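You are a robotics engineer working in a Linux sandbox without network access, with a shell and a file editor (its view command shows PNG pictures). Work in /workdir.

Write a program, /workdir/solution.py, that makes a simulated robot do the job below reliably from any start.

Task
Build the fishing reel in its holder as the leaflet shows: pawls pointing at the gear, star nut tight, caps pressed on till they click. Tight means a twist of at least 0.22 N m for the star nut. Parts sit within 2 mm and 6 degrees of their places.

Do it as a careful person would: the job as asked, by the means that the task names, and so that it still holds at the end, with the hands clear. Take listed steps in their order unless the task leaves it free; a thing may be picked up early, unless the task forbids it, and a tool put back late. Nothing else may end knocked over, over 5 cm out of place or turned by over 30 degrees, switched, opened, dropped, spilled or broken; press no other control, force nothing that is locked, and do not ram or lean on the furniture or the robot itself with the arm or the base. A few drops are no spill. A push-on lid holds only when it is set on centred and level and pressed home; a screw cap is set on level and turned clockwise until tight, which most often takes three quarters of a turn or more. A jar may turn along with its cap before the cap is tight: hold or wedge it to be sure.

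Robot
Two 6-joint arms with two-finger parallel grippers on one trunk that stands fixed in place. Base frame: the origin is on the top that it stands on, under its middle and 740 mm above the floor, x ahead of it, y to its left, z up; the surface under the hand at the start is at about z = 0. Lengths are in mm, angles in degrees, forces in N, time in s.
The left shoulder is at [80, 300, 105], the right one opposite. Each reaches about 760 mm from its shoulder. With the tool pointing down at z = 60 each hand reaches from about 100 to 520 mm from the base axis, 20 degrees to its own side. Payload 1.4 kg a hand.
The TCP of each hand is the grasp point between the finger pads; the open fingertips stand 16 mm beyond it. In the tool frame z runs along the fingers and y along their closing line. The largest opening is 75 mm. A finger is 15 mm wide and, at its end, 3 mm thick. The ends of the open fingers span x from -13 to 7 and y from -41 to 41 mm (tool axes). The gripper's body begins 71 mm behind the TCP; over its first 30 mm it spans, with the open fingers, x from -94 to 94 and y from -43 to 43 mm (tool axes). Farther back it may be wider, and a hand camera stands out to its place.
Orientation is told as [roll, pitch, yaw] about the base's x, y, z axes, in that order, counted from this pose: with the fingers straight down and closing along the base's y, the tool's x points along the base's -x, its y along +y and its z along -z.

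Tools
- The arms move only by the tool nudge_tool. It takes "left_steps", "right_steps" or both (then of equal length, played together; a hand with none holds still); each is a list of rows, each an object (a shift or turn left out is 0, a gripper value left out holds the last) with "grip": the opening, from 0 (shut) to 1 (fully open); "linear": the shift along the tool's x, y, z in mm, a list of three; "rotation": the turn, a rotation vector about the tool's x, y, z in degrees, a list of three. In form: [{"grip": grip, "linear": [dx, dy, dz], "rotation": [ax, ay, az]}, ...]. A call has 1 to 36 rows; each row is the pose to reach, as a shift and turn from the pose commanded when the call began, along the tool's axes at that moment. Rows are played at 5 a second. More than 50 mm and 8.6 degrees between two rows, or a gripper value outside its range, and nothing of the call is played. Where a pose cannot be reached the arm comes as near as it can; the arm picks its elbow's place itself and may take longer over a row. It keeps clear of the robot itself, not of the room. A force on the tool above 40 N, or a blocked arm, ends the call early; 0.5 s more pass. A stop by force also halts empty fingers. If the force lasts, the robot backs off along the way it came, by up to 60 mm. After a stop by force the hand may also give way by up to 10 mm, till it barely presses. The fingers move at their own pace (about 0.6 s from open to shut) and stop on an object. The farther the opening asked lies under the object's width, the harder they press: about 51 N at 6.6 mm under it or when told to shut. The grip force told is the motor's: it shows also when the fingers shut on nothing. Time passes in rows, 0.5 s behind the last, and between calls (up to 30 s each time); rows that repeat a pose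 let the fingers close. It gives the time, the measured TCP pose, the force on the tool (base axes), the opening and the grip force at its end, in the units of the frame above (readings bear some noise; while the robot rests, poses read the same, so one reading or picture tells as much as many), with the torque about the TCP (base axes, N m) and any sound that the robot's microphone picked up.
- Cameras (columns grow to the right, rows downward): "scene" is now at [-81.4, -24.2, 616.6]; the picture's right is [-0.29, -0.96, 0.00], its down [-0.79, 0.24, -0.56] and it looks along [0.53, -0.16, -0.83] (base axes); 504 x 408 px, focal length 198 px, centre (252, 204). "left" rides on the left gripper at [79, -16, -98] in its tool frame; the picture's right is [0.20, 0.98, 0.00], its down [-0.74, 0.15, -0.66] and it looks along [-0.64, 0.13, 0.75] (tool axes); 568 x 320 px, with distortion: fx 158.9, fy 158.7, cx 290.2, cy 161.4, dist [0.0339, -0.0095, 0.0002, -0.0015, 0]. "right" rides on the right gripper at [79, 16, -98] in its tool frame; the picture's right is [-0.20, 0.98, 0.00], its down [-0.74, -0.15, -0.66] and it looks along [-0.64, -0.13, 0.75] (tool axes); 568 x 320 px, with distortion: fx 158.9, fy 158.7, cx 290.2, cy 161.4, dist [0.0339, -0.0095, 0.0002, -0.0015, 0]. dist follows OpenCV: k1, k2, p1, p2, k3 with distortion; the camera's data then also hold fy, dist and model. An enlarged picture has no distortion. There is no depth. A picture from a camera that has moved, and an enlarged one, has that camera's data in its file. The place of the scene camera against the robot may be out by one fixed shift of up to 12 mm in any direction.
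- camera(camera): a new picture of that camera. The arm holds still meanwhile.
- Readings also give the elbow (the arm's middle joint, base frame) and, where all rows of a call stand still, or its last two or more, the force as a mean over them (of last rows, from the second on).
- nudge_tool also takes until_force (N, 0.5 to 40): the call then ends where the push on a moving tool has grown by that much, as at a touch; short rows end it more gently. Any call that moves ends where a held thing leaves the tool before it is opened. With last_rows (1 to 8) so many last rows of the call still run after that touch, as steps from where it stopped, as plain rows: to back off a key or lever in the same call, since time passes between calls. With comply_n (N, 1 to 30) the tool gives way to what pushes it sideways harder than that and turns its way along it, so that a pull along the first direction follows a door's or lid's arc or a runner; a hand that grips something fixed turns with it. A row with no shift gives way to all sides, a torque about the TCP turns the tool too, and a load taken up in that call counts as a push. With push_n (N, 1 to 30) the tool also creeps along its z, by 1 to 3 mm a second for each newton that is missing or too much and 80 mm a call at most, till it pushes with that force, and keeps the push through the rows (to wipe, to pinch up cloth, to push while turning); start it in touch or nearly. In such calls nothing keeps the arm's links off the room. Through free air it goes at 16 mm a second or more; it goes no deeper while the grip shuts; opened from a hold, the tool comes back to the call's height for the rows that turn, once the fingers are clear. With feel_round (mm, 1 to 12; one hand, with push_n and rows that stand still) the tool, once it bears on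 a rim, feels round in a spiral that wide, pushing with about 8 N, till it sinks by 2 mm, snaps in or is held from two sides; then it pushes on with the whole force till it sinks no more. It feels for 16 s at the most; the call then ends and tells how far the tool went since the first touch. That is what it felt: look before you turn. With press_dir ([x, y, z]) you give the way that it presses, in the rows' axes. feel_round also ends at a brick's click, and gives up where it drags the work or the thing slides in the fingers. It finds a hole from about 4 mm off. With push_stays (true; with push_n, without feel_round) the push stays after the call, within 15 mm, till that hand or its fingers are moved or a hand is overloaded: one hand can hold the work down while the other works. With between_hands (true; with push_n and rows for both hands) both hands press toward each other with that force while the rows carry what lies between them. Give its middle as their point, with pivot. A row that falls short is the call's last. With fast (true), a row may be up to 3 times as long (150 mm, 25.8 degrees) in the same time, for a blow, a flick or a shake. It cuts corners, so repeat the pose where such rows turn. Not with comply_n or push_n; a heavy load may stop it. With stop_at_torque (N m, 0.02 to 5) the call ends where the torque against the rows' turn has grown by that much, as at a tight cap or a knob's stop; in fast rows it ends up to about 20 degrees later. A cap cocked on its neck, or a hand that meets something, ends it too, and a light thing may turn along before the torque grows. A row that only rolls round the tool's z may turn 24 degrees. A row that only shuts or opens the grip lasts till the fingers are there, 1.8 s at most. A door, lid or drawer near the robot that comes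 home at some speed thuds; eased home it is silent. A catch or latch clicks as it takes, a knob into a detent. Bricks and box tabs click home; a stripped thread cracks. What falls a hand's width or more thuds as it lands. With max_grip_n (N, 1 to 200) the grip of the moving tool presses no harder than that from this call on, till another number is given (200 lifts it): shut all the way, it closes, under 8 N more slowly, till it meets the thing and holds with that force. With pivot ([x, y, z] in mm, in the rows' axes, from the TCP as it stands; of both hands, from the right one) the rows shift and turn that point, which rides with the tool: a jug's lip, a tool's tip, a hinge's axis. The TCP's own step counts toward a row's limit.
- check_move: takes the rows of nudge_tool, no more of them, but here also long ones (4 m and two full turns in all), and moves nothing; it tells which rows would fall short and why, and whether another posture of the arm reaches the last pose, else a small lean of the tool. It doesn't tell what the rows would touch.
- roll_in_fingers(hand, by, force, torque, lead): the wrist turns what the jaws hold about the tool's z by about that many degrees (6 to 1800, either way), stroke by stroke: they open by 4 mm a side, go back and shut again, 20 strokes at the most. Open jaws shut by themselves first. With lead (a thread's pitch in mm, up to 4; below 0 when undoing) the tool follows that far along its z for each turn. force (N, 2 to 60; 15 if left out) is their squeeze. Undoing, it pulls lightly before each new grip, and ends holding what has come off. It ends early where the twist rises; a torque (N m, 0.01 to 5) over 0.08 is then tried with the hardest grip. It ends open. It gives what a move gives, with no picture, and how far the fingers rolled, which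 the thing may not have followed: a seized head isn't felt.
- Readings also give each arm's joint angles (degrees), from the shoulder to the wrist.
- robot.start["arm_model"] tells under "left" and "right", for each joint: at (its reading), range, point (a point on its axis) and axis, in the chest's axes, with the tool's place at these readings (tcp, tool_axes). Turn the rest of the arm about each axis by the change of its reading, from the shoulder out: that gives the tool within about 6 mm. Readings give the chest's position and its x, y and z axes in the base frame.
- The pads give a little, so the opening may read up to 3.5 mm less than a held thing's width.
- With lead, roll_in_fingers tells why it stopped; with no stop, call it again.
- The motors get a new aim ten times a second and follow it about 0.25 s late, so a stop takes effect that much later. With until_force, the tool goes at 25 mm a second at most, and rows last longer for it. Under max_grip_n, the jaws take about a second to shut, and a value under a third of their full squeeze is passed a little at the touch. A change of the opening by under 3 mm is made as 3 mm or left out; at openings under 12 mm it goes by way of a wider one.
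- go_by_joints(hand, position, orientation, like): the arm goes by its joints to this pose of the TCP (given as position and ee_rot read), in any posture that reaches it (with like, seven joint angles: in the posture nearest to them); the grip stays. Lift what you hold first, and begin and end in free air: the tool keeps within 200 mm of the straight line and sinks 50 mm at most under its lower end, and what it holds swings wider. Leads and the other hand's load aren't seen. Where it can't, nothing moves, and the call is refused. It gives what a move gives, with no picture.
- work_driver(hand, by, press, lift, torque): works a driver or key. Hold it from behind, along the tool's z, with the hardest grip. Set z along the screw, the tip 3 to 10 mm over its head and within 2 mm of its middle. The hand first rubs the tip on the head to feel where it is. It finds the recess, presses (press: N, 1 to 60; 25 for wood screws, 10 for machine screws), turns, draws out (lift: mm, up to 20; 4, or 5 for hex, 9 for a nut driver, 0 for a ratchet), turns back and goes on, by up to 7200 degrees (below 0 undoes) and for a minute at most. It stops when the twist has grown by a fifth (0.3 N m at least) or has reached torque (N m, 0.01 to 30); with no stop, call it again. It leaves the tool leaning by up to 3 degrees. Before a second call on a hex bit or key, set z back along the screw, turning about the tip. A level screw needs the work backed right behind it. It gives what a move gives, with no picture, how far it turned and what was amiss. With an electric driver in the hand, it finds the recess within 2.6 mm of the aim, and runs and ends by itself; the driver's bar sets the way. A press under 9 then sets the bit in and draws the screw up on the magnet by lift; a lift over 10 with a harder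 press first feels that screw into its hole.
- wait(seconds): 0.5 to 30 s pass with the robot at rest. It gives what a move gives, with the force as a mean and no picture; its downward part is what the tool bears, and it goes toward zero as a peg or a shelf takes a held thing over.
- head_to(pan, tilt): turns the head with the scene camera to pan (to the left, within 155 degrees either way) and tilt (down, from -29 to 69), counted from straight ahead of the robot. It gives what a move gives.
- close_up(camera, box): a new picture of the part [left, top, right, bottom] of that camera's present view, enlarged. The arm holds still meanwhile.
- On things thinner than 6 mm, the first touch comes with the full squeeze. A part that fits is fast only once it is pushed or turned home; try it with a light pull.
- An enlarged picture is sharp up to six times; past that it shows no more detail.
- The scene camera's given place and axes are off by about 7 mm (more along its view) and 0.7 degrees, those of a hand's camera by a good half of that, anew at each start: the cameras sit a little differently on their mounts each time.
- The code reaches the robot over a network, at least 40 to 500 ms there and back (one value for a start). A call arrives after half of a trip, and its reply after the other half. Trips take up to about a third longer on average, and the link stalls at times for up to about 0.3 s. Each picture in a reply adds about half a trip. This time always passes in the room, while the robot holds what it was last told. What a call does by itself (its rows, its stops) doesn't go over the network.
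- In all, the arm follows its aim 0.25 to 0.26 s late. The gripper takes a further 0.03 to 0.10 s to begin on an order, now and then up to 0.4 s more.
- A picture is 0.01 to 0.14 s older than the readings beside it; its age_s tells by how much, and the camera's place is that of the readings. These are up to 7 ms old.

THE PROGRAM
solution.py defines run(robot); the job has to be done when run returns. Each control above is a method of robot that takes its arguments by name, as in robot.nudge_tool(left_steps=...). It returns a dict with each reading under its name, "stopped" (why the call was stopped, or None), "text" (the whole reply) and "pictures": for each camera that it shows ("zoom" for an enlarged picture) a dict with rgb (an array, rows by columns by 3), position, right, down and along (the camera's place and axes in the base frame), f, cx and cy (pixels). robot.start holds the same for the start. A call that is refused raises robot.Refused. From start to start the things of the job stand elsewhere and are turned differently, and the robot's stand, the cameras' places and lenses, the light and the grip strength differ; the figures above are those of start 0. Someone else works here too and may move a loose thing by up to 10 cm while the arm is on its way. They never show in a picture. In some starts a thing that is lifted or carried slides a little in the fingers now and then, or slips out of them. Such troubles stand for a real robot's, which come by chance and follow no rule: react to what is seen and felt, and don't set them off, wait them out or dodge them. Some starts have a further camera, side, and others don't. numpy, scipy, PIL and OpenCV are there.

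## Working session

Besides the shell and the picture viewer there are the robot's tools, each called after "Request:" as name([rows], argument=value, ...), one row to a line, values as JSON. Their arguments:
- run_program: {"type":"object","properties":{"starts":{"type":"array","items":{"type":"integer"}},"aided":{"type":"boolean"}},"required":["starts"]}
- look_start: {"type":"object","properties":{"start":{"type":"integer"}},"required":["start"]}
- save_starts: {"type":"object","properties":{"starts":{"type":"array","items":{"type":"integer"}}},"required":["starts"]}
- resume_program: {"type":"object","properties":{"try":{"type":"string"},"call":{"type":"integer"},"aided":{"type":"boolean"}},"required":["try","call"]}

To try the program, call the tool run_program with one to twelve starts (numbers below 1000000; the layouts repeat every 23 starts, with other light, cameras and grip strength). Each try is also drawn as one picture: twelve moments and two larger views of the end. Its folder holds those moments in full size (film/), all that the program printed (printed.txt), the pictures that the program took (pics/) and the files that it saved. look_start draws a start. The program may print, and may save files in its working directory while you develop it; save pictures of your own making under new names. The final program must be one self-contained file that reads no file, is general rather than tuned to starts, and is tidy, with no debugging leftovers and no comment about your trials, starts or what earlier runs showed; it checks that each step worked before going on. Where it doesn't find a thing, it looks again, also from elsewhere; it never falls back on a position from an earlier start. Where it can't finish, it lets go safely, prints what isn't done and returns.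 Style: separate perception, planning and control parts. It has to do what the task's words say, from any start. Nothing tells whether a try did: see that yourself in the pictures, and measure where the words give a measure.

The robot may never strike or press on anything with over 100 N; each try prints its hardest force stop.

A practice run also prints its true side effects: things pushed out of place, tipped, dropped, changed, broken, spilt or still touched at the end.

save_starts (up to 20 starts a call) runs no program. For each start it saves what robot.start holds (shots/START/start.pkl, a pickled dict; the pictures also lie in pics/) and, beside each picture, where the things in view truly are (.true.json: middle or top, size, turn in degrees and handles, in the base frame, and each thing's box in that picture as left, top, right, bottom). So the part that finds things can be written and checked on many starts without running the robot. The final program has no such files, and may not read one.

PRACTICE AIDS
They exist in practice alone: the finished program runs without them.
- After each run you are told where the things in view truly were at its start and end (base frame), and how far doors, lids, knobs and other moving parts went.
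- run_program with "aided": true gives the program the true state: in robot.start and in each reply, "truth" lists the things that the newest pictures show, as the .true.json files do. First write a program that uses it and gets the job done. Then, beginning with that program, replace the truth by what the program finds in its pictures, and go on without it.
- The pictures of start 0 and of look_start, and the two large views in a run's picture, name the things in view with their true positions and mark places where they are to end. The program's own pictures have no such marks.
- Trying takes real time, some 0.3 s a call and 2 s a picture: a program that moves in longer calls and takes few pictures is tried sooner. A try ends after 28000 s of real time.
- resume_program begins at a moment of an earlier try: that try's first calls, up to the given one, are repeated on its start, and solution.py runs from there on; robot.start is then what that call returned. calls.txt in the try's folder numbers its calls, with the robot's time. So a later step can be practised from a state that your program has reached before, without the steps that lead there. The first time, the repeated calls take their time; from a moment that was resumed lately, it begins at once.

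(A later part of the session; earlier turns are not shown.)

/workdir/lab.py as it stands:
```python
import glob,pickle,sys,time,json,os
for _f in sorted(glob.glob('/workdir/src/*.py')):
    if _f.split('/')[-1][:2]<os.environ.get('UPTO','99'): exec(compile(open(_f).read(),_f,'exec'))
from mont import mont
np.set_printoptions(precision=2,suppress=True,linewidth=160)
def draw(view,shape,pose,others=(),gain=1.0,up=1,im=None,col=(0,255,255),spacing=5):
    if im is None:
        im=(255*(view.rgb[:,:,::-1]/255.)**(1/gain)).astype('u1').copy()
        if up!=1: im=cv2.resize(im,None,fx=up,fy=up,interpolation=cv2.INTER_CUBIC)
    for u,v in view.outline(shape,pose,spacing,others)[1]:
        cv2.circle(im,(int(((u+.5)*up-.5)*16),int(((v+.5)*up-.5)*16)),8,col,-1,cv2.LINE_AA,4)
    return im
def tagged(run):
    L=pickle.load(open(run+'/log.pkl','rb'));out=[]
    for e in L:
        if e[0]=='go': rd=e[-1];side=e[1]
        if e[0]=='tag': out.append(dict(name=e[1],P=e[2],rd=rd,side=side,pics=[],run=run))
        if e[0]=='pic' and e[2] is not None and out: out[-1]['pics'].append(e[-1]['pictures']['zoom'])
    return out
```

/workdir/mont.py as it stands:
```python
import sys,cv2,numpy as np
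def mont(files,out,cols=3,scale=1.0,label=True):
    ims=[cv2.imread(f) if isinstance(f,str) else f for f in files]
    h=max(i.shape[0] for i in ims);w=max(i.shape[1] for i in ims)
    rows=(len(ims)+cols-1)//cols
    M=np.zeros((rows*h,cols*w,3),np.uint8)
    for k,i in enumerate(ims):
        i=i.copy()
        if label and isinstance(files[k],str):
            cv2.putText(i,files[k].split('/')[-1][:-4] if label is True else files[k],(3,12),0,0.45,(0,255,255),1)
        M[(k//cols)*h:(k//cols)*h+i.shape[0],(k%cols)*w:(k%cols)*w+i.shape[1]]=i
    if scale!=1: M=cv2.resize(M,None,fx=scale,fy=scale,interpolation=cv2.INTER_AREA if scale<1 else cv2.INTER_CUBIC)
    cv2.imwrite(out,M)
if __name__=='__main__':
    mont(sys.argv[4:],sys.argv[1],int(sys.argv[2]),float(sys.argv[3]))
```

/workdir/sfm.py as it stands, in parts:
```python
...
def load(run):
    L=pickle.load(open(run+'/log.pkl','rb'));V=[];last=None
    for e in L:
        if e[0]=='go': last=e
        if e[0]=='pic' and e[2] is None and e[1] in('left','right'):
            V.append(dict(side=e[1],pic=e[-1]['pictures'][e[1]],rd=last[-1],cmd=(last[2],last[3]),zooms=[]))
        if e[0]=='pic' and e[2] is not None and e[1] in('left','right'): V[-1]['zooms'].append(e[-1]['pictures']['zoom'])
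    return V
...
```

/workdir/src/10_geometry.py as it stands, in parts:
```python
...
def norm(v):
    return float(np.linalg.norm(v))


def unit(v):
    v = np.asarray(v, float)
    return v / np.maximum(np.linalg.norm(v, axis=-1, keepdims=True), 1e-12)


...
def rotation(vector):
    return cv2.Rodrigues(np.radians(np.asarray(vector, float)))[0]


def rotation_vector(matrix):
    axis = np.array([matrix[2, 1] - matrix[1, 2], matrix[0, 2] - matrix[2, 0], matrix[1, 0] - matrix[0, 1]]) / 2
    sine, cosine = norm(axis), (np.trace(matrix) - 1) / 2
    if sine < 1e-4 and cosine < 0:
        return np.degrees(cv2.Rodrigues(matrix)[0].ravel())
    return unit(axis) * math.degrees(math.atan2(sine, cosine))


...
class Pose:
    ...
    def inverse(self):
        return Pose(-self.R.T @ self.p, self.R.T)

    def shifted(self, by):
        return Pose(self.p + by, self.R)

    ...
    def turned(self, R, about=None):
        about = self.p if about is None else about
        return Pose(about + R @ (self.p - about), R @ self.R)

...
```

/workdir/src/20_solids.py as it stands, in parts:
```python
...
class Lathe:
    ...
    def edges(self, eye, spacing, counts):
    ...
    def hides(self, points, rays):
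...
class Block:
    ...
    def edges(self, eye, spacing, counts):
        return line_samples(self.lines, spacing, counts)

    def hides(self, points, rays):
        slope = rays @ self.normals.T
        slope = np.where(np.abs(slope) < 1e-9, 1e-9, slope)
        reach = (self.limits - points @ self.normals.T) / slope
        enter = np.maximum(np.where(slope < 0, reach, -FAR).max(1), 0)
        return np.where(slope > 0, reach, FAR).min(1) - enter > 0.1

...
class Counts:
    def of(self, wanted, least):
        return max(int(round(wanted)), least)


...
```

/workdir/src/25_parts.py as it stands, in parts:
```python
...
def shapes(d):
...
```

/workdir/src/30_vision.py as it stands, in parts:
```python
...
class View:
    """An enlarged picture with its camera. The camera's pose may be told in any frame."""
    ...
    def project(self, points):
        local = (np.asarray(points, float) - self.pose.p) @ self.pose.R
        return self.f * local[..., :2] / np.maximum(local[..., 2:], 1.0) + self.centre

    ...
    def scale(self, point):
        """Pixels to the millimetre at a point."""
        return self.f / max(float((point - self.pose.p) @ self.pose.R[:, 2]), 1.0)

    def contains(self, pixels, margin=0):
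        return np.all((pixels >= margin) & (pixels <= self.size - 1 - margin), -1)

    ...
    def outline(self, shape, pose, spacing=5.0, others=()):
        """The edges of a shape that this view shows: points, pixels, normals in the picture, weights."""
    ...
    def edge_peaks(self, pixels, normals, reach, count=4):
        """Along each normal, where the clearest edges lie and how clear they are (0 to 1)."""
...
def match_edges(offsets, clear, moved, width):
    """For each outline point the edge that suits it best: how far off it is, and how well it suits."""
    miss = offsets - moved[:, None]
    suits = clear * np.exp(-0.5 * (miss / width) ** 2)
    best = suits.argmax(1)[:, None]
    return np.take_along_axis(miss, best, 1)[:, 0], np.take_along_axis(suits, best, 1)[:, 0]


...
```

```bash
cd /workdir && cat dev/base0.py dev/kin0.py exp/e5.py exp/e3.py && sed -i 's/int(round(wanted))/int(round(float(wanted)))/' src/20_solids.py && time python3 t1.py
```

```text
import numpy as np, time, pickle, cv2
from scipy.spatial.transform import Rotation as Rot
R0=np.diag([-1.,1,-1])
def rpy(r): return Rot.from_euler('xyz',r,degrees=True).as_matrix()@R0
def to_rpy(R): return Rot.from_matrix(R@R0).as_euler('xyz',degrees=True)
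def rv(v): return Rot.from_rotvec(v,degrees=True).as_matrix()
def lg(R): return Rot.from_matrix(R).as_rotvec(degrees=True)
LOG=[]
def strip(r):
    o={k:v for k,v in r.items() if k not in('pictures',)}
    o['pictures']={c:dict(p) for c,p in r.get('pictures',{}).items()}
    return o
class Arm:
    def __init__(s,robot,side):
        s.r=robot;s.side=side;s.last=robot.start
        s.p=np.array(robot.start[side+'_position'],float);s.R=rpy(robot.start[side+'_ee_rot'])
    def pos(s): return np.array(s.last[s.side+'_position'],float)
    def rot(s): return rpy(s.last[s.side+'_ee_rot'])
    def go(s,p=None,R=None,grip=None,step=30,astep=7,hold=0,**kw):
        p=s.p if p is None else np.array(p,float);R=s.R if R is None else R
        d=s.R.T@(p-s.p);w=lg(s.R.T@R)
        n=max(1,int(np.ceil(max(np.linalg.norm(d)/step,np.linalg.norm(w)/astep))))
        rows=[dict(linear=list(d*k/n),rotation=list(w*k/n)) for k in list(range(1,n+1))+[n]*hold]
        if grip is not None: rows[0]['grip']=grip
        t=time.time()
        s.last=s.r.nudge_tool(**{s.side+'_steps':rows},**kw)
        s.p=p;s.R=R
        print('go',np.round(p,1),np.round(to_rpy(R),1),'->',s.last[s.side+'_position'],s.last[s.side+'_ee_rot'],'F',s.last[s.side+'_force'],s.last['stopped'],'t',s.last['t'],list(s.last.get('pictures',{})),'wall %.2f'%(time.time()-t))
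        LOG.append(('go',s.side,p,R,strip(s.last)))
        return s.last
def shot(robot,cam,box=None):
    t=time.time()
    r=robot.camera(camera=cam) if box is None else robot.close_up(camera=cam,box=[float(b) for b in box])
    LOG.append(('pic',cam,box,strip(r)))

    return list(r['pictures'].values())[0]
def save(): pickle.dump(LOG,open('log.pkl','wb'))
BASE={'left':np.array([60.,300,105]),'right':np.array([60.,-300,105])}
L1,L2,A2,L3,L4,OFF=264.,252.24,13.76,74.,166.4,44.
LO=np.array([-148,-88,2,-88,2,-118.]);HI=np.array([148,118,175,88,178,118.])
def Rx(a): return rv([a,0,0])
def Ry(a): return rv([0,a,0])
def Rz(a): return rv([0,0,a])
# canonical joints: yaw(left positive), shoulder, elbow, pitch, swing, roll
def canon(side,j):
    j=np.array(j,float)[[0,1,3,4,5,6]]
    if side=='left': return np.array([-j[0],j[1],j[2],j[3],j[4]-90,-j[5]])
    return np.array([j[0],j[1],j[2],j[3],90-j[4],j[5]])
def fk(side,q):
    Z=Rz(q[0]);p=BASE[side]+Z@np.array([20,0,0.])
    p=p+Z@Ry(q[1])@np.array([0,0,L1]);p=p+Z@Ry(q[1]+q[2]-A2)@np.array([0,0,L2])
    R=Z@Ry(q[1]+q[2]+q[3]);p=p+R@np.array([0,0,L3])
    R=R@Rx(-q[4])@Rz(q[5])
    return p+R@np.array([OFF,0,L4]),R
def ik(side,p,R):
    w=np.asarray(p,float)-R@np.array([OFF,0,L4])-BASE[side]
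    q0=np.degrees(np.arctan2(w[1],w[0]));M=Rz(-q0)@R
    q4=np.degrees(np.arcsin(np.clip(M[1,2],-1,1)));ph=np.degrees(np.arctan2(M[0,2],M[2,2]))%360
    N=(Ry(ph)@Rx(-q4)).T@M;q5=np.degrees(np.arctan2(N[1,0],N[0,0]))
    r=np.hypot(w[0],w[1])-20-L3*np.sin(np.radians(ph));z=w[2]-L3*np.cos(np.radians(ph))
    d=np.hypot(r,z);c=(d*d-L1*L1-L2*L2)/(2*L1*L2)
    if abs(c)>1: return None
    e=np.degrees(np.arccos(c))
    q1=np.degrees(np.arctan2(r,z))-np.degrees(np.arctan2(L2*np.sin(np.radians(e)),L1+L2*c))
    q2=e+A2
    return np.array([q0,q1,q2,ph-q1-q2,q4,q5])
def ok(q,m=1): return q is not None and np.all(np.abs(q[[0,3,4,5]])<np.array([148,88,88,118])-m) and -88<q[1]<118-m and q[2]<175-m
def toolR(yaw,pitch=0,roll=0):
    return Rz(yaw)@Ry(-pitch)@Rz(roll)@R0
def proj(pic,P):
    P=np.atleast_2d(P)-pic['position'];x=P@pic['right']/(P@pic['along']);y=P@pic['down']/(P@pic['along'])
    if 'dist' in pic:
        k1,k2,p1,p2,k3=pic['dist'];r2=x*x+y*y;f=1+k1*r2+k2*r2*r2
        x,y=x*f+2*p1*x*y+p2*(r2+2*x*x),y*f+p1*(r2+2*y*y)+2*p2*x*y
    return np.stack([pic['f']*x+pic['cx'],pic.get('fy',pic['f'])*y+pic['cy']],1)
def zoom_at(robot,cam,pic,P,z=6):
    h,w=pic['rgb'].shape[:2];u,v=proj(pic,P)[0];a,b=w/z/2,h/z/2
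    u=np.clip(u,a,w-a);v=np.clip(v,b,h-b)
    return shot(robot,cam,[u-a,v-b,u+a,v+b])
import warnings; warnings.filterwarnings('ignore')
CAM={'left':np.array([79,-16,-98.]),'right':np.array([79,16,-98.])}
def play(a,poses,grip=None,**kw):
    for i in range(0,len(poses),36):
        ch=poses[i:i+36]
        rows=[dict(linear=list(a.R.T@(p-a.p)),rotation=list(lg(a.R.T@R))) for p,R in ch]
        if grip is not None: rows[0]['grip']=grip
        a.last=a.r.nudge_tool(**{a.side+'_steps':rows},**kw)
        a.p,a.R=ch[-1]
        LOG.append(('go',a.side,a.p,a.R,strip(a.last)))
        if a.last['stopped'] or 'out of reach' in a.last['text']:
            print('!!',a.last['stopped'],[l for l in a.last['text'].split('\n') if 'reach' in l]);a.p=a.pos();a.R=a.rot();return False
    return True
def jpath(side,p0,R0_,p1,R1,step=45,astep=8):
    q0=ik(side,p0,R0_);q1=ik(side,p1,R1)
    for n in range(1,200):
        P=[fk(side,q0+(q1-q0)*k/n) for k in range(n+1)]
        if all(np.linalg.norm(P[k+1][0]-P[k][0])<step and np.linalg.norm(lg(P[k][1].T@P[k+1][1]))<astep for k in range(n)): return P[1:]
def jgo(a,p,R,hold=1,**kw):
    P=jpath(a.side,a.p,a.R,np.array(p,float),R)
    return play(a,P+[P[-1]]*hold,**kw)
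def cam_pose(side,C,roll=0,pitches=(0,5,10,15,20,25,30,35,40,45,50)):
    d=np.array(C)-BASE[side];yaw=np.degrees(np.arctan2(d[1],d[0]))
    for pit in pitches:
        R=toolR(yaw,pit,roll);p=np.array(C)-R@CAM[side]
        if ok(ik(side,p,R),3): return p,R
def run(robot):
    a=Arm(robot,'right');side='right'
    st0=abs(robot.start['pictures']['scene']['f']-197.7)<0.1
    if st0: T=[('holder',(400,-205,20),250,1.7),('plate',(184,-76,25),250,2.2),('guard',(391,-70,20),200,5)]
    else: T=[('holder',(385,-180,20),250,1.7),('spool',(278,-343,25),215,2.4),('plate',(228,-49,25),250,2.2)]
    jgo(a,*cam_pose(side,[300,-250,330]))
    for g in (1,.66,.33,0):
        a.go(grip=g,hold=5);shot(robot,side);LOG.append(('tag','fingers',g))
        shot(robot,side,[190,100,380,207]);shot(robot,side,[150,120,434,280])
    a.go(grip=1,hold=4)
    for name,P,h,z in T:
        P=np.array(P,float)
        d=P-BASE[side];d[2]=0;d/=np.linalg.norm(d)
        for back,roll,dh in((80,-100,0),(170,-100,-30),(80,-50,0),(150,-50,-30),(70,0,0),(150,0,-30),(80,50,0),(150,50,-30),(80,100,0),(170,100,-30)):
            C=P-back*(Rz(roll)@d);C[2]=h+dh
            for k in range(3):
                e=C-BASE[side];rl=(np.degrees(np.arctan2(P[1]-C[1],P[0]-C[0])-np.arctan2(e[1],e[0]))+180)%360-180
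            dn=cam_pose(side,C,np.clip(rl,-110,110))
            if dn is None or (np.linalg.norm(dn[0][:2]-[639,36])<260) or np.linalg.norm(C[:2])<130: continue
            jgo(a,*dn)
            pic=shot(robot,side)
            LOG.append(('tag',name,P))
            zoom_at(robot,side,pic,P,z)
            if name=='plate': zoom_at(robot,side,pic,P+[0,0,55],6)
            if name=='spool': zoom_at(robot,side,pic,P+[0,0,10],4.5)
        jgo(a,*cam_pose(side,[250,-250,280]),hold=0)
    save()
def run(robot):
    A={s:Arm(robot,s) for s in('left','right')}
    T=[('left','plate',(211,384,20),230,2.2),('left','guard',(299,536,20),170,4),('left','gear',(528,458,5),140,5),('left','pawl',(428,377,5),130,6),('left','bearing',(521,330,4),140,6),('left','hcap',(485,237,7),150,6),
       ('left','holder',(380,215,20),220,1.6),('left','spool',(178,169,25),200,2.2),('left','washer',(264,74,17),165,5),('left','handle',(387,90,13),165,6),('left','star',(165,18,6),150,5),
       ('right','scap',(297,-88,7),150,6),('right','pplate',(253,-156,4),135,6),('right','sleeve',(89,-86,6),135,6)]
    for side,name,P,h,z in T:
        a=A[side];P=np.array(P,float)
        if side=='right' and name=='scap':
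            jgo(A['left'],*cam_pose('left',[200,400,250]))
        d=P-BASE[side];d[2]=0;d/=np.linalg.norm(d)
        for back,roll in((15,0),(75,0),(75,60)):
            C=P-back*(Rz(roll)@d);C[2]=h
            up=cam_pose(side,[C[0],C[1],250],roll);dn=cam_pose(side,C,roll)
            if up is None or dn is None: print('skip',name,back,roll);continue
            if back==15: jgo(a,*up,hold=0)
            jgo(a,*dn)
            pic=shot(robot,side)
            LOG.append(('tag',name,P))
            zoom_at(robot,side,pic,P,z)
        jgo(a,*up,hold=0)
    save()
t0 holder [ 394.   -216.05   -2.21] [-1.8   3.06  0.  ] -45.8 0.63 0.3
t0 holder [ 394.8  -215.61   -2.78] [-1.76  2.05  0.  ] -45.5 0.61 0.3
t0 holder [ 395.23 -214.97   -0.73] [-0.23  1.99  0.  ] -45.5 0.67 0.3
t0 holder [ 393.92 -214.85   -2.23] [-0.85  2.12  0.  ] -45.4 0.62 0.2
t0 holder [ 397.04 -213.69    0.07] [-1.39  2.3   0.  ] -46.0 0.68 0.2
t0 holder [ 395.15 -216.52   -3.75] [-0.34  1.44  0.  ] -45.6 0.66 0.3
t0 holder [ 396.93 -213.34   -0.68] [-0.77  2.37  0.  ] -45.2 0.64 0.3
t0 holder [ 395.85 -214.96   -2.97] [-0.25  1.69  0.  ] -45.5 0.64 0.3
t0 holder [ 395.5  -214.2     0.37] [-1.8   1.05  0.  ] -45.3 0.67 0.3
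t0 holder [ 397.42 -215.14    1.07] [-1.41  1.8   0.  ] -45.6 0.63 0.3
t0 plate [191.22 -83.18  -2.21] [-1.12  0.23  0.  ] 139.9 0.53 0.7
t0 plate [190.32 -81.24  -0.16] [-0.49  0.43  0.  ] 139.4 0.54 0.6
t0 plate [192.53 -80.28  -4.44] [-0.17  0.22  0.  ] 139.2 0.51 0.5
t0 plate [189.65 -81.32   0.05] [-0.98  1.08  0.  ] 139.4 0.52 0.6
t0 plate [189.6  -79.76  -3.28] [-0.14  1.65  0.  ] 138.9 0.5 0.6
t0 plate [188.87 -82.44  -0.21] [-1.29  1.69  0.  ] 139.4 0.55 0.6
t0 plate [186.18 -77.66  -2.95] [0.3  0.81 0.  ] 138.3 0.38 0.5
t0 guard [390.12 -77.69   8.3 ] [-2.56  1.09  0.  ] 149.5 0.39 0.2
t0 guard [391.04 -77.18  -3.77] [-0.4   1.97  0.  ] 148.5 0.46 0.2
t0 guard [413.56 -81.69 -41.25] [ 1.84 -3.19  0.  ] 149.9 0.63 0.2
t0 guard [388.84 -76.26  -1.92] [-2.64  2.93  0.  ] 150.0 0.42 0.2
t0 guard [400.67 -72.36 -16.18] [-4.8   2.26  0.  ] 147.9 0.5 0.2
t0 guard [393.22 -64.77 -16.56] [-3.33  3.5   0.  ] 149.5 0.49 0.2
20 holder [ 388.92 -206.04   12.76] [-1.83  3.8   0.  ] -45.5 0.65 0.5
20 holder [ 389.67 -209.74   10.52] [-2.26  3.26  0.  ] -46.1 0.62 0.3
20 holder [ 386.05 -211.31   14.94] [0.34 2.77 0.  ] -45.6 0.63 0.3
20 holder [ 386.8  -210.84   11.82] [0.15 2.01 0.  ] -44.8 0.56 0.3
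20 holder [ 386.63 -216.73   14.23] [0.24 2.31 0.  ] -45.7 0.64 0.3
20 holder [ 389.24 -217.36   11.04] [0.14 0.8  0.  ] -44.9 0.51 0.3
20 holder [ 393.03 -216.75   13.05] [-0.71  1.58  0.  ] -45.2 0.62 0.3
20 holder [ 393.11 -218.91   13.17] [0.73 1.26 0.  ] -45.5 0.63 0.3
20 holder [ 396.26 -216.57   14.35] [-0.28  1.74  0.  ] -44.8 0.66 0.3
20 holder [ 398.23 -217.69   15.95] [0.69 1.53 0.  ] -45.4 0.63 0.3
20 spool [ 273.7  -335.29   12.62] [0.32 3.13 0.  ] 134.7 0.51 0.5
20 spool [ 272.33 -338.91   14.05] [0.16 2.61 0.  ] 134.8 0.43 0.5
20 spool [ 271.89 -336.98   12.92] [-5.1 -1.   0. ] 134.8 0.45 0.5
20 spool [ 271.51 -338.75   11.62] [-0.48  2.4   0.  ] 135.5 0.54 0.5
20 spool [ 270.83 -341.57   14.66] [0.63 1.45 0.  ] 136.1 0.57 0.5
20 spool [ 273.56 -342.16   10.66] [0.42 0.92 0.  ] 136.4 0.5 0.5
20 spool [ 272.94 -344.16   13.41] [0.86 1.02 0.  ] 136.6 0.5 0.5
20 spool [ 275.18 -343.85   12.67] [1.2  0.74 0.  ] 137.3 0.46 0.5
20 spool [ 275.43 -345.2    13.26] [1.08 1.   0.  ] 135.3 0.53 0.5
20 spool [ 277.06 -343.78   14.91] [2.23 1.24 0.  ] 134.4 0.42 0.5
20 plate [218.04 -60.85   6.96] [-0.78  2.87  0.  ] -40.4 0.53 0.6
20 plate [219.79 -62.13   5.36] [-1.14 -1.41  0.  ] -40.2 0.42 0.6
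20 plate [223.97 -61.92   4.86] [-0.85  2.02  0.  ] -39.6 0.47 0.6
20 plate [223.68 -63.08  10.24] [-0.99  2.17  0.  ] -40.4 0.49 0.5
20 plate [225.92 -63.85  16.88] [0.18 2.09 0.  ] -40.6 0.52 0.6
20 plate [226.67 -61.68  14.11] [1.29 2.39 0.  ] -41.1 0.49 0.6
20 plate [223.08 -59.65   2.54] [-0.37  1.64  0.  ] -40.8 0.48 0.6
20 plate [224.08 -58.63   7.74] [ 0.56 -0.46  0.  ] -40.1 0.32 0.5
real	0m21.550s
user	0m20.721s
sys	0m0.278s
```

View /workdir/v/a.png

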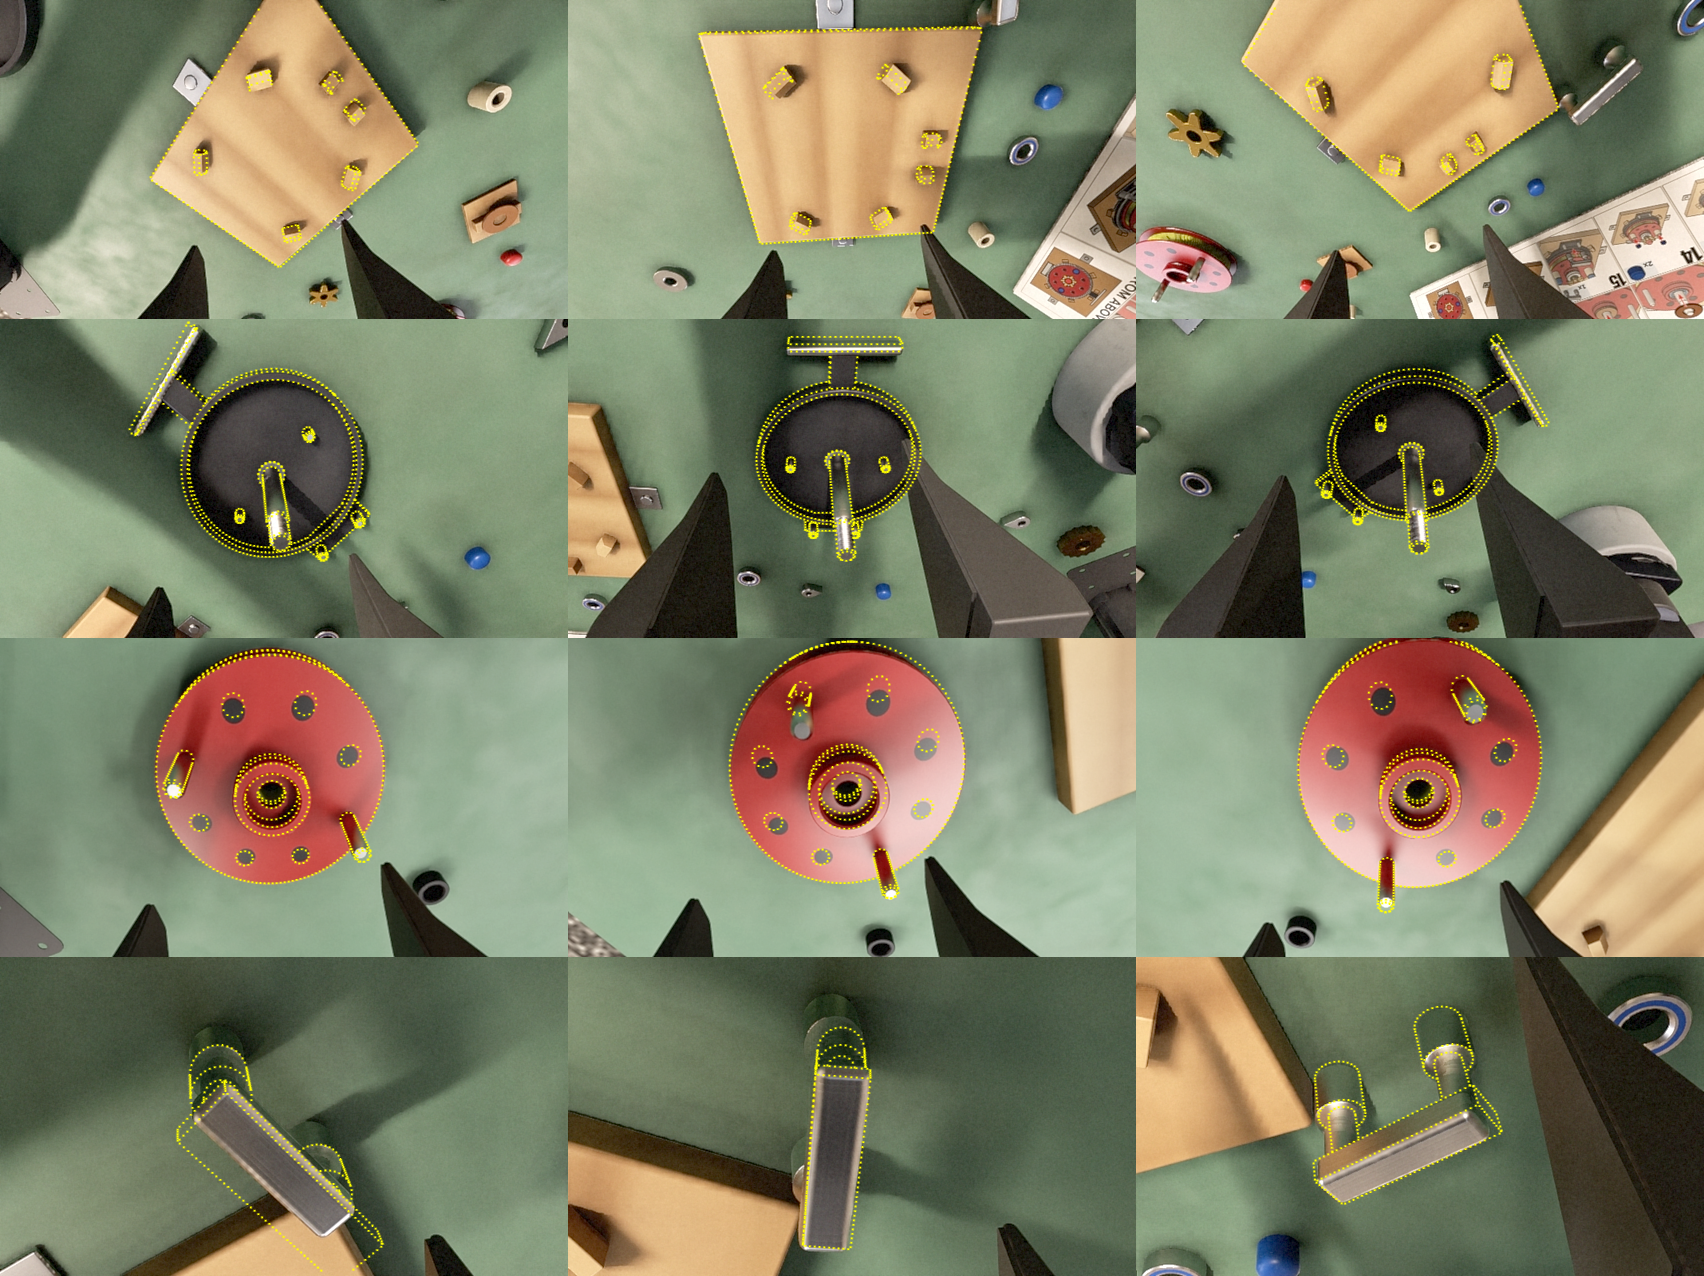

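```bash
cd /workdir
cat > t2.py <<'E'
from lab import *
F=pickle.load(open('v/fits.pkl','rb'))
def crop(t,P,half,k=0,size=420,gain=1.6):
    V=View(t['pics'][k]);c=V.project(t['pose'](np.array(P,float)));s=V.scale(t['pose'](np.array(P,float)))*half
    M=np.array([[size/2/s,0,size/2-c[0]*size/2/s],[0,size/2/s,size/2-c[1]*size/2/s]])
    im=(255*(V.rgb[:,:,::-1]/255.)**(1/gain)).astype('u1')
    return cv2.warpAffine(im,M,(size,size),flags=cv2.INTER_CUBIC)
H=[t for t in F if t['name']=='holder'];Pl=[t for t in F if t['name']=='plate'];Sp=[t for t in F if t['name']=='spool']
ims=[crop(H[i],(0,72,25),35,gain=1) for i in (1,3,5,9)]+[crop(H[i],(53,-37,25),25,gain=1) for i in (11,13,15,17)]+[crop(Pl[i],(0,70,8),45,gain=2) for i in (1,3,8,10)]+[crop(Pl[i],(0,-64,8),35,gain=2) for i in (1,3,8,10)]
mont(ims,'v/a.png',4)
E
python3 t2.py
```

```text
(no output)
```

View /workdir/v/a.png

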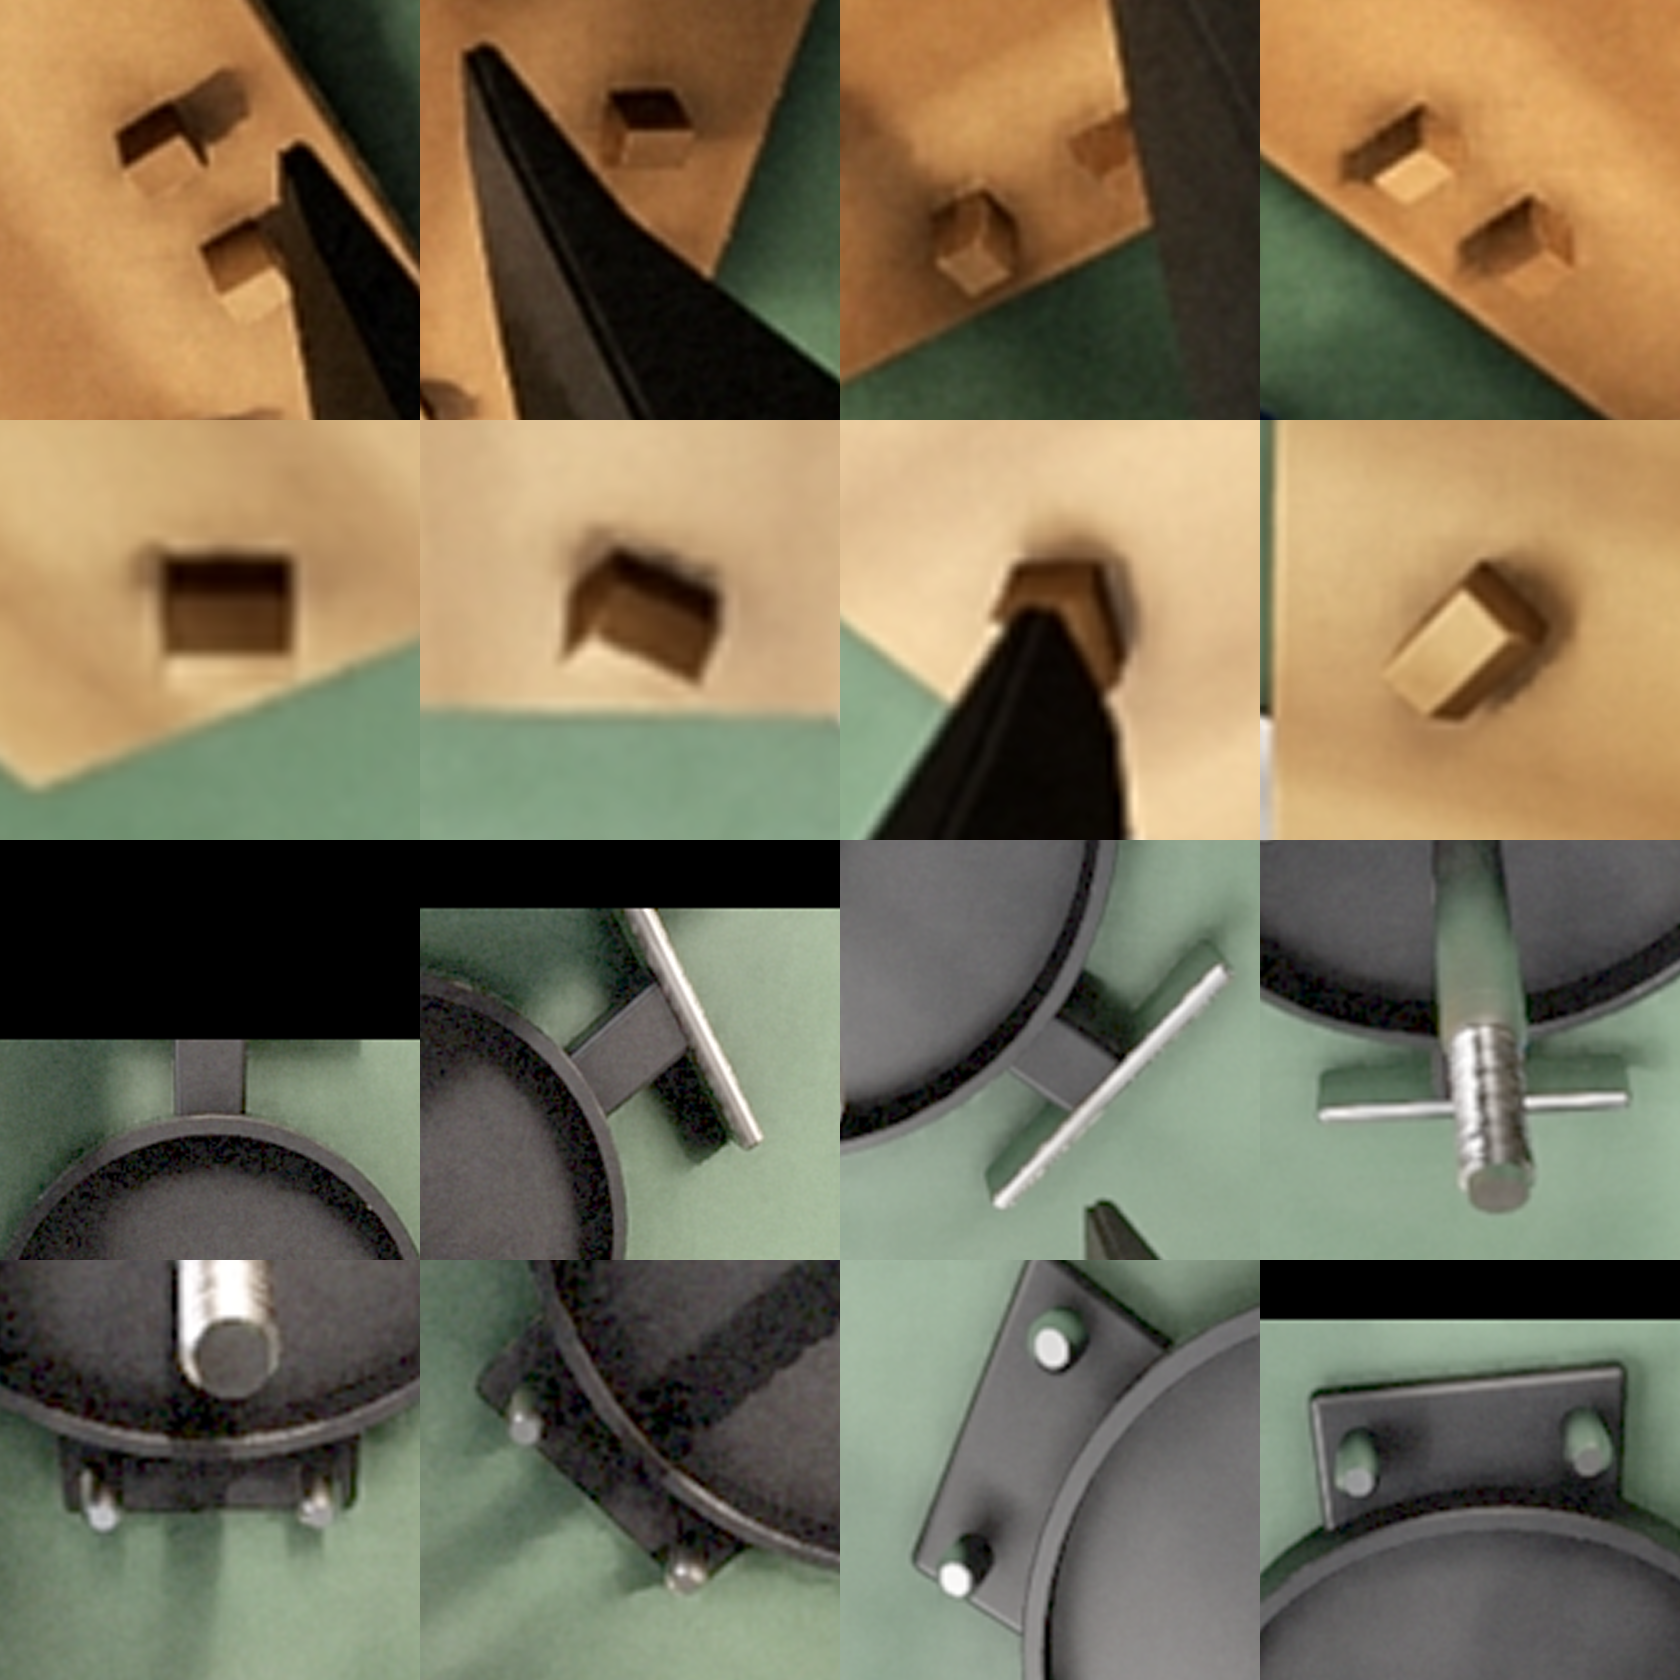

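```bash
cd /workdir && cat > dimfit.py <<'E'
from lab import *
class Rec:
    def __init__(s): s.l=[]
    def of(s,w,least): s.l.append(max(int(round(float(w))),least));return s.l[-1]
class Rep:
    def __init__(s,l): s.l=list(l)
    def of(s,w,least): return s.l.pop(0)
def dimfit(T,make,dim,keys,widths=(3,2.5,2,1.5,1.5,1.2,1,1),sig=2.0,doubt=(10,3),others=lambda t:()):
    """T: dicts with V (views), pose, exp. make(dim)->Shape"""
    dim=dict(dim);d0=dict(dim);K=len(keys);N=len(T)
    for w in widths:
        S=make(dim);SS=[make({**dim,k:dim[k]+0.013}) for k in keys];R=[];O=[];C=[];W=[]
        for i,t in enumerate(T):
            pose=t['pose'];sh=t.get('make')
            for V in t['V']:
                sc=V.scale(pose.p+pose.axis*S.height/2);eye=pose.inverse()(V.pose.p);rec=Rec()
                P,Tn,wt=S.edges(eye,3/sc,rec);Pw=pose(P);px=V.project(Pw)
                keep=V.contains(px,3)&~S.hides(P,eye)
                for o,op in list(others(t))+V.blockers:
                    b=op.inverse();keep&=~o.hides(b(Pw),b(V.pose.p))
                if keep.sum()<5: continue
                al=(V.project(Pw+0.05*Tn@pose.R.T)-px)/(0.05*sc);wt=wt*np.minimum(np.linalg.norm(al,axis=1),1);n=unit(al)[:,::-1]*[1,-1]
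                sh=np.stack([((V.project(Pw+0.01*e)-px)*n).sum(1)/0.01 for e in np.eye(3)],1)
                r=np.zeros((len(P),K+6*N));r[:,K+6*i:K+6*i+6]=np.hstack([sh,np.radians(np.cross(Pw-pose.p,sh))])
                for k,S2 in enumerate(SS):
                    try:
                        P2=S2.edges(eye,3/sc,Rep(rec.l))[0]
                        if P2.shape==P.shape: r[:,k]=np.clip(((P2-P)@pose.R.T*sh).sum(1)/0.013,-30,30)
                    except IndexError: pass
                o,c=V.edge_peaks(px[keep],n[keep],math.ceil(2.5*w+1))
                R.append(r[keep]);O.append(o);C.append(c);W.append(wt[keep])
        R,O,C,W=map(np.concatenate,(R,O,C,W))
        I=np.concatenate([np.full(K,1/sig**2)]+[1/np.repeat(doubt,3)**2]*N)
        off=np.concatenate([[dim[k]-d0[k] for k in keys]]+[np.concatenate([t['pose'].p-t['exp'].p,rotation_vector(t['pose'].R@t['exp'].R.T)]) for t in T])
        st=np.zeros(K+6*N)
        for _ in range(8):
            m,s=match_edges(O,C,R@st,w);A=R.T*(W*s*0.3/(0.5*w)**2);H=A@R+np.diag(I)
            st+=np.linalg.solve(H,A@m-I*(off+st))
        for k,key in enumerate(keys): dim[key]+=st[k]
        for i,t in enumerate(T):
            s_=st[K+6*i:K+6*i+6];t['pose']=t['pose'].turned(rotation(s_[3:])).shifted(s_[:3])
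    sd=np.sqrt(np.diag(np.linalg.inv(H)))
    print('score %.3f'%(W@s/W.sum()),' '.join('%s=%.2f(%.2f)'%(k,dim[k],sd[i]) for i,k in enumerate(keys)))
    return dim
def crop(V,pose,P,half,S=None,size=420,gain=1.6,others=()):
    Pw=pose(np.array(P,float));c=V.project(Pw);s=V.scale(Pw)*half
    M=np.array([[size/2/s,0,size/2-c[0]*size/2/s],[0,size/2/s,size/2-c[1]*size/2/s]])
    im=cv2.warpAffine((255*(V.rgb[:,:,::-1]/255.)**(1/gain)).astype('u1'),M,(size,size),flags=cv2.INTER_CUBIC)
    if S is not None:
        for p in V.outline(S,pose,9*s*2/size,others)[1]:
            u,v=M@[p[0],p[1],1];cv2.circle(im,(int(u*16),int(v*16)),14,(255,255,0),-1,cv2.LINE_AA,4)
    return im
E
cat > t3.py <<'E'
from dimfit import *
F=pickle.load(open('v/fits.pkl','rb'))
for t in F: t['V']=[View(p) for p in t['pics']];t['exp']=t['pose']
d=dict(DIM);d.update(fy0=82.5,fy1=86.5,fz=16,stz=12.1,stx=7.6,fx=35,pz=13,pf=4,ly=-76,lx=26,Spx=42,Sdr=40,bw=7,bz1=23,bz2=30,sz1=23.2,sz2=30.2,brc=64.5,sxc=12,sx0=8.4,sx1=16,sy0=67,sy1=76)
G=lambda n:[t for t in F if t['name']==n]
d=dimfit(G('holder'),lambda d:shapes(d)['holder'],d,'hy0 hy1 hz ba br0 br1 bw bz1 bz2 brc sx0 sx1 sy0 sy1 sxc sz1 sz2'.split())
d=dimfit(G('plate'),lambda d:shapes(d)['plate'],d,'pri pz pf sr sz tr tr2 ppx ppr ppz ppr2 gpx gpy gpr gpz gpr2 lx ly lz fx fy0 fy1 fz stx stz'.split(),widths=(4,3,3,2.5,2,1.5,1.5,1.2,1,1))
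d=dimfit(G('spool'),lambda d:shapes(d)['spool'],d,'Sz0 Sz1 Sz2 Shr Shz Sb Sbz Sbr Spx Spr Spr2 Sdr Sdd'.split(),widths=(6,5,4,3,3,2.5,2,1.5,1.5,1.2,1,1))
pickle.dump((d,[{k:v for k,v in t.items() if k!='V'} for t in F]),open('v/fits2.pkl','wb'))
S=shapes(d);H,Pl,Sp=G('holder'),G('plate'),G('spool')
c=lambda t,P,h,k=0,**kw:crop(t['V'][k],t['pose'],P,h,S[t['name']],**kw)
ims=[c(H[i],(0,72,25),35,gain=1) for i in (1,9)]+[c(H[i],(53,-37,25),25,gain=1) for i in (13,17)]+[c(Pl[i],(0,70,8),45,gain=2) for i in (3,8)]+[c(Pl[i],(0,-64,8),35,gain=2) for i in (8,10)]+[c(Pl[i],(0,0,5),45,gain=2) for i in (3,8)]+[c(Pl[i],(0,0,80),25,1,gain=1) for i in (3,8)]+[c(Sp[i],(0,0,25),62,gain=1.4) for i in (1,3)]+[c(Sp[i],(0,0,25),25,1,gain=1.4) for i in (2,4)]
mont(ims,'v/a.png',4)
E
time python3 t3.py
```

```text
score 0.699 hy0=-83.07(0.05) hy1=92.34(0.07) hz=15.94(0.15) ba=34.97(0.03) br0=59.97(0.06) br1=70.31(0.04) bw=7.69(0.03) bz1=22.10(0.41) bz2=27.94(0.16) brc=63.54(0.05) sx0=8.78(0.11) sx1=19.38(0.06) sy0=63.91(0.07) sy1=74.28(0.10) sxc=11.62(0.09) sz1=22.41(0.65) sz2=27.64(0.19)
score 0.497 pri=56.64(0.01) pz=14.49(0.03) pf=4.83(0.04) sr=5.97(0.00) sz=71.61(0.02) tr=4.98(0.00) tr2=4.00(0.01) ppx=35.09(0.02) ppr=1.96(0.02) ppz=16.14(0.05) ppr2=2.00(0.01) gpx=18.05(0.02) gpy=-68.40(0.03) gpr=3.33(0.01) gpz=18.01(0.06) gpr2=2.48(0.02) lx=25.67(0.02) ly=-76.91(0.04) lz=3.55(0.07) fx=34.69(0.04) fy0=84.00(0.02) fy1=83.99(0.02) fz=13.51(0.03) stx=7.28(0.02) stz=12.02(0.06)
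score 0.649 Sz0=-0.26(0.06) Sz1=23.10(0.04) Sz2=23.67(0.02) Shr=17.89(0.01) Shz=35.08(0.02) Sb=12.44(0.01) Sbz=27.90(0.03) Sbr=6.33(0.01) Spx=41.22(0.01) Spr=3.93(0.00) Spr2=2.65(0.01) Sdr=38.21(0.01) Sdd=4.84(0.01)
real	0m42.575s
user	0m46.315s
sys	0m0.951s
```

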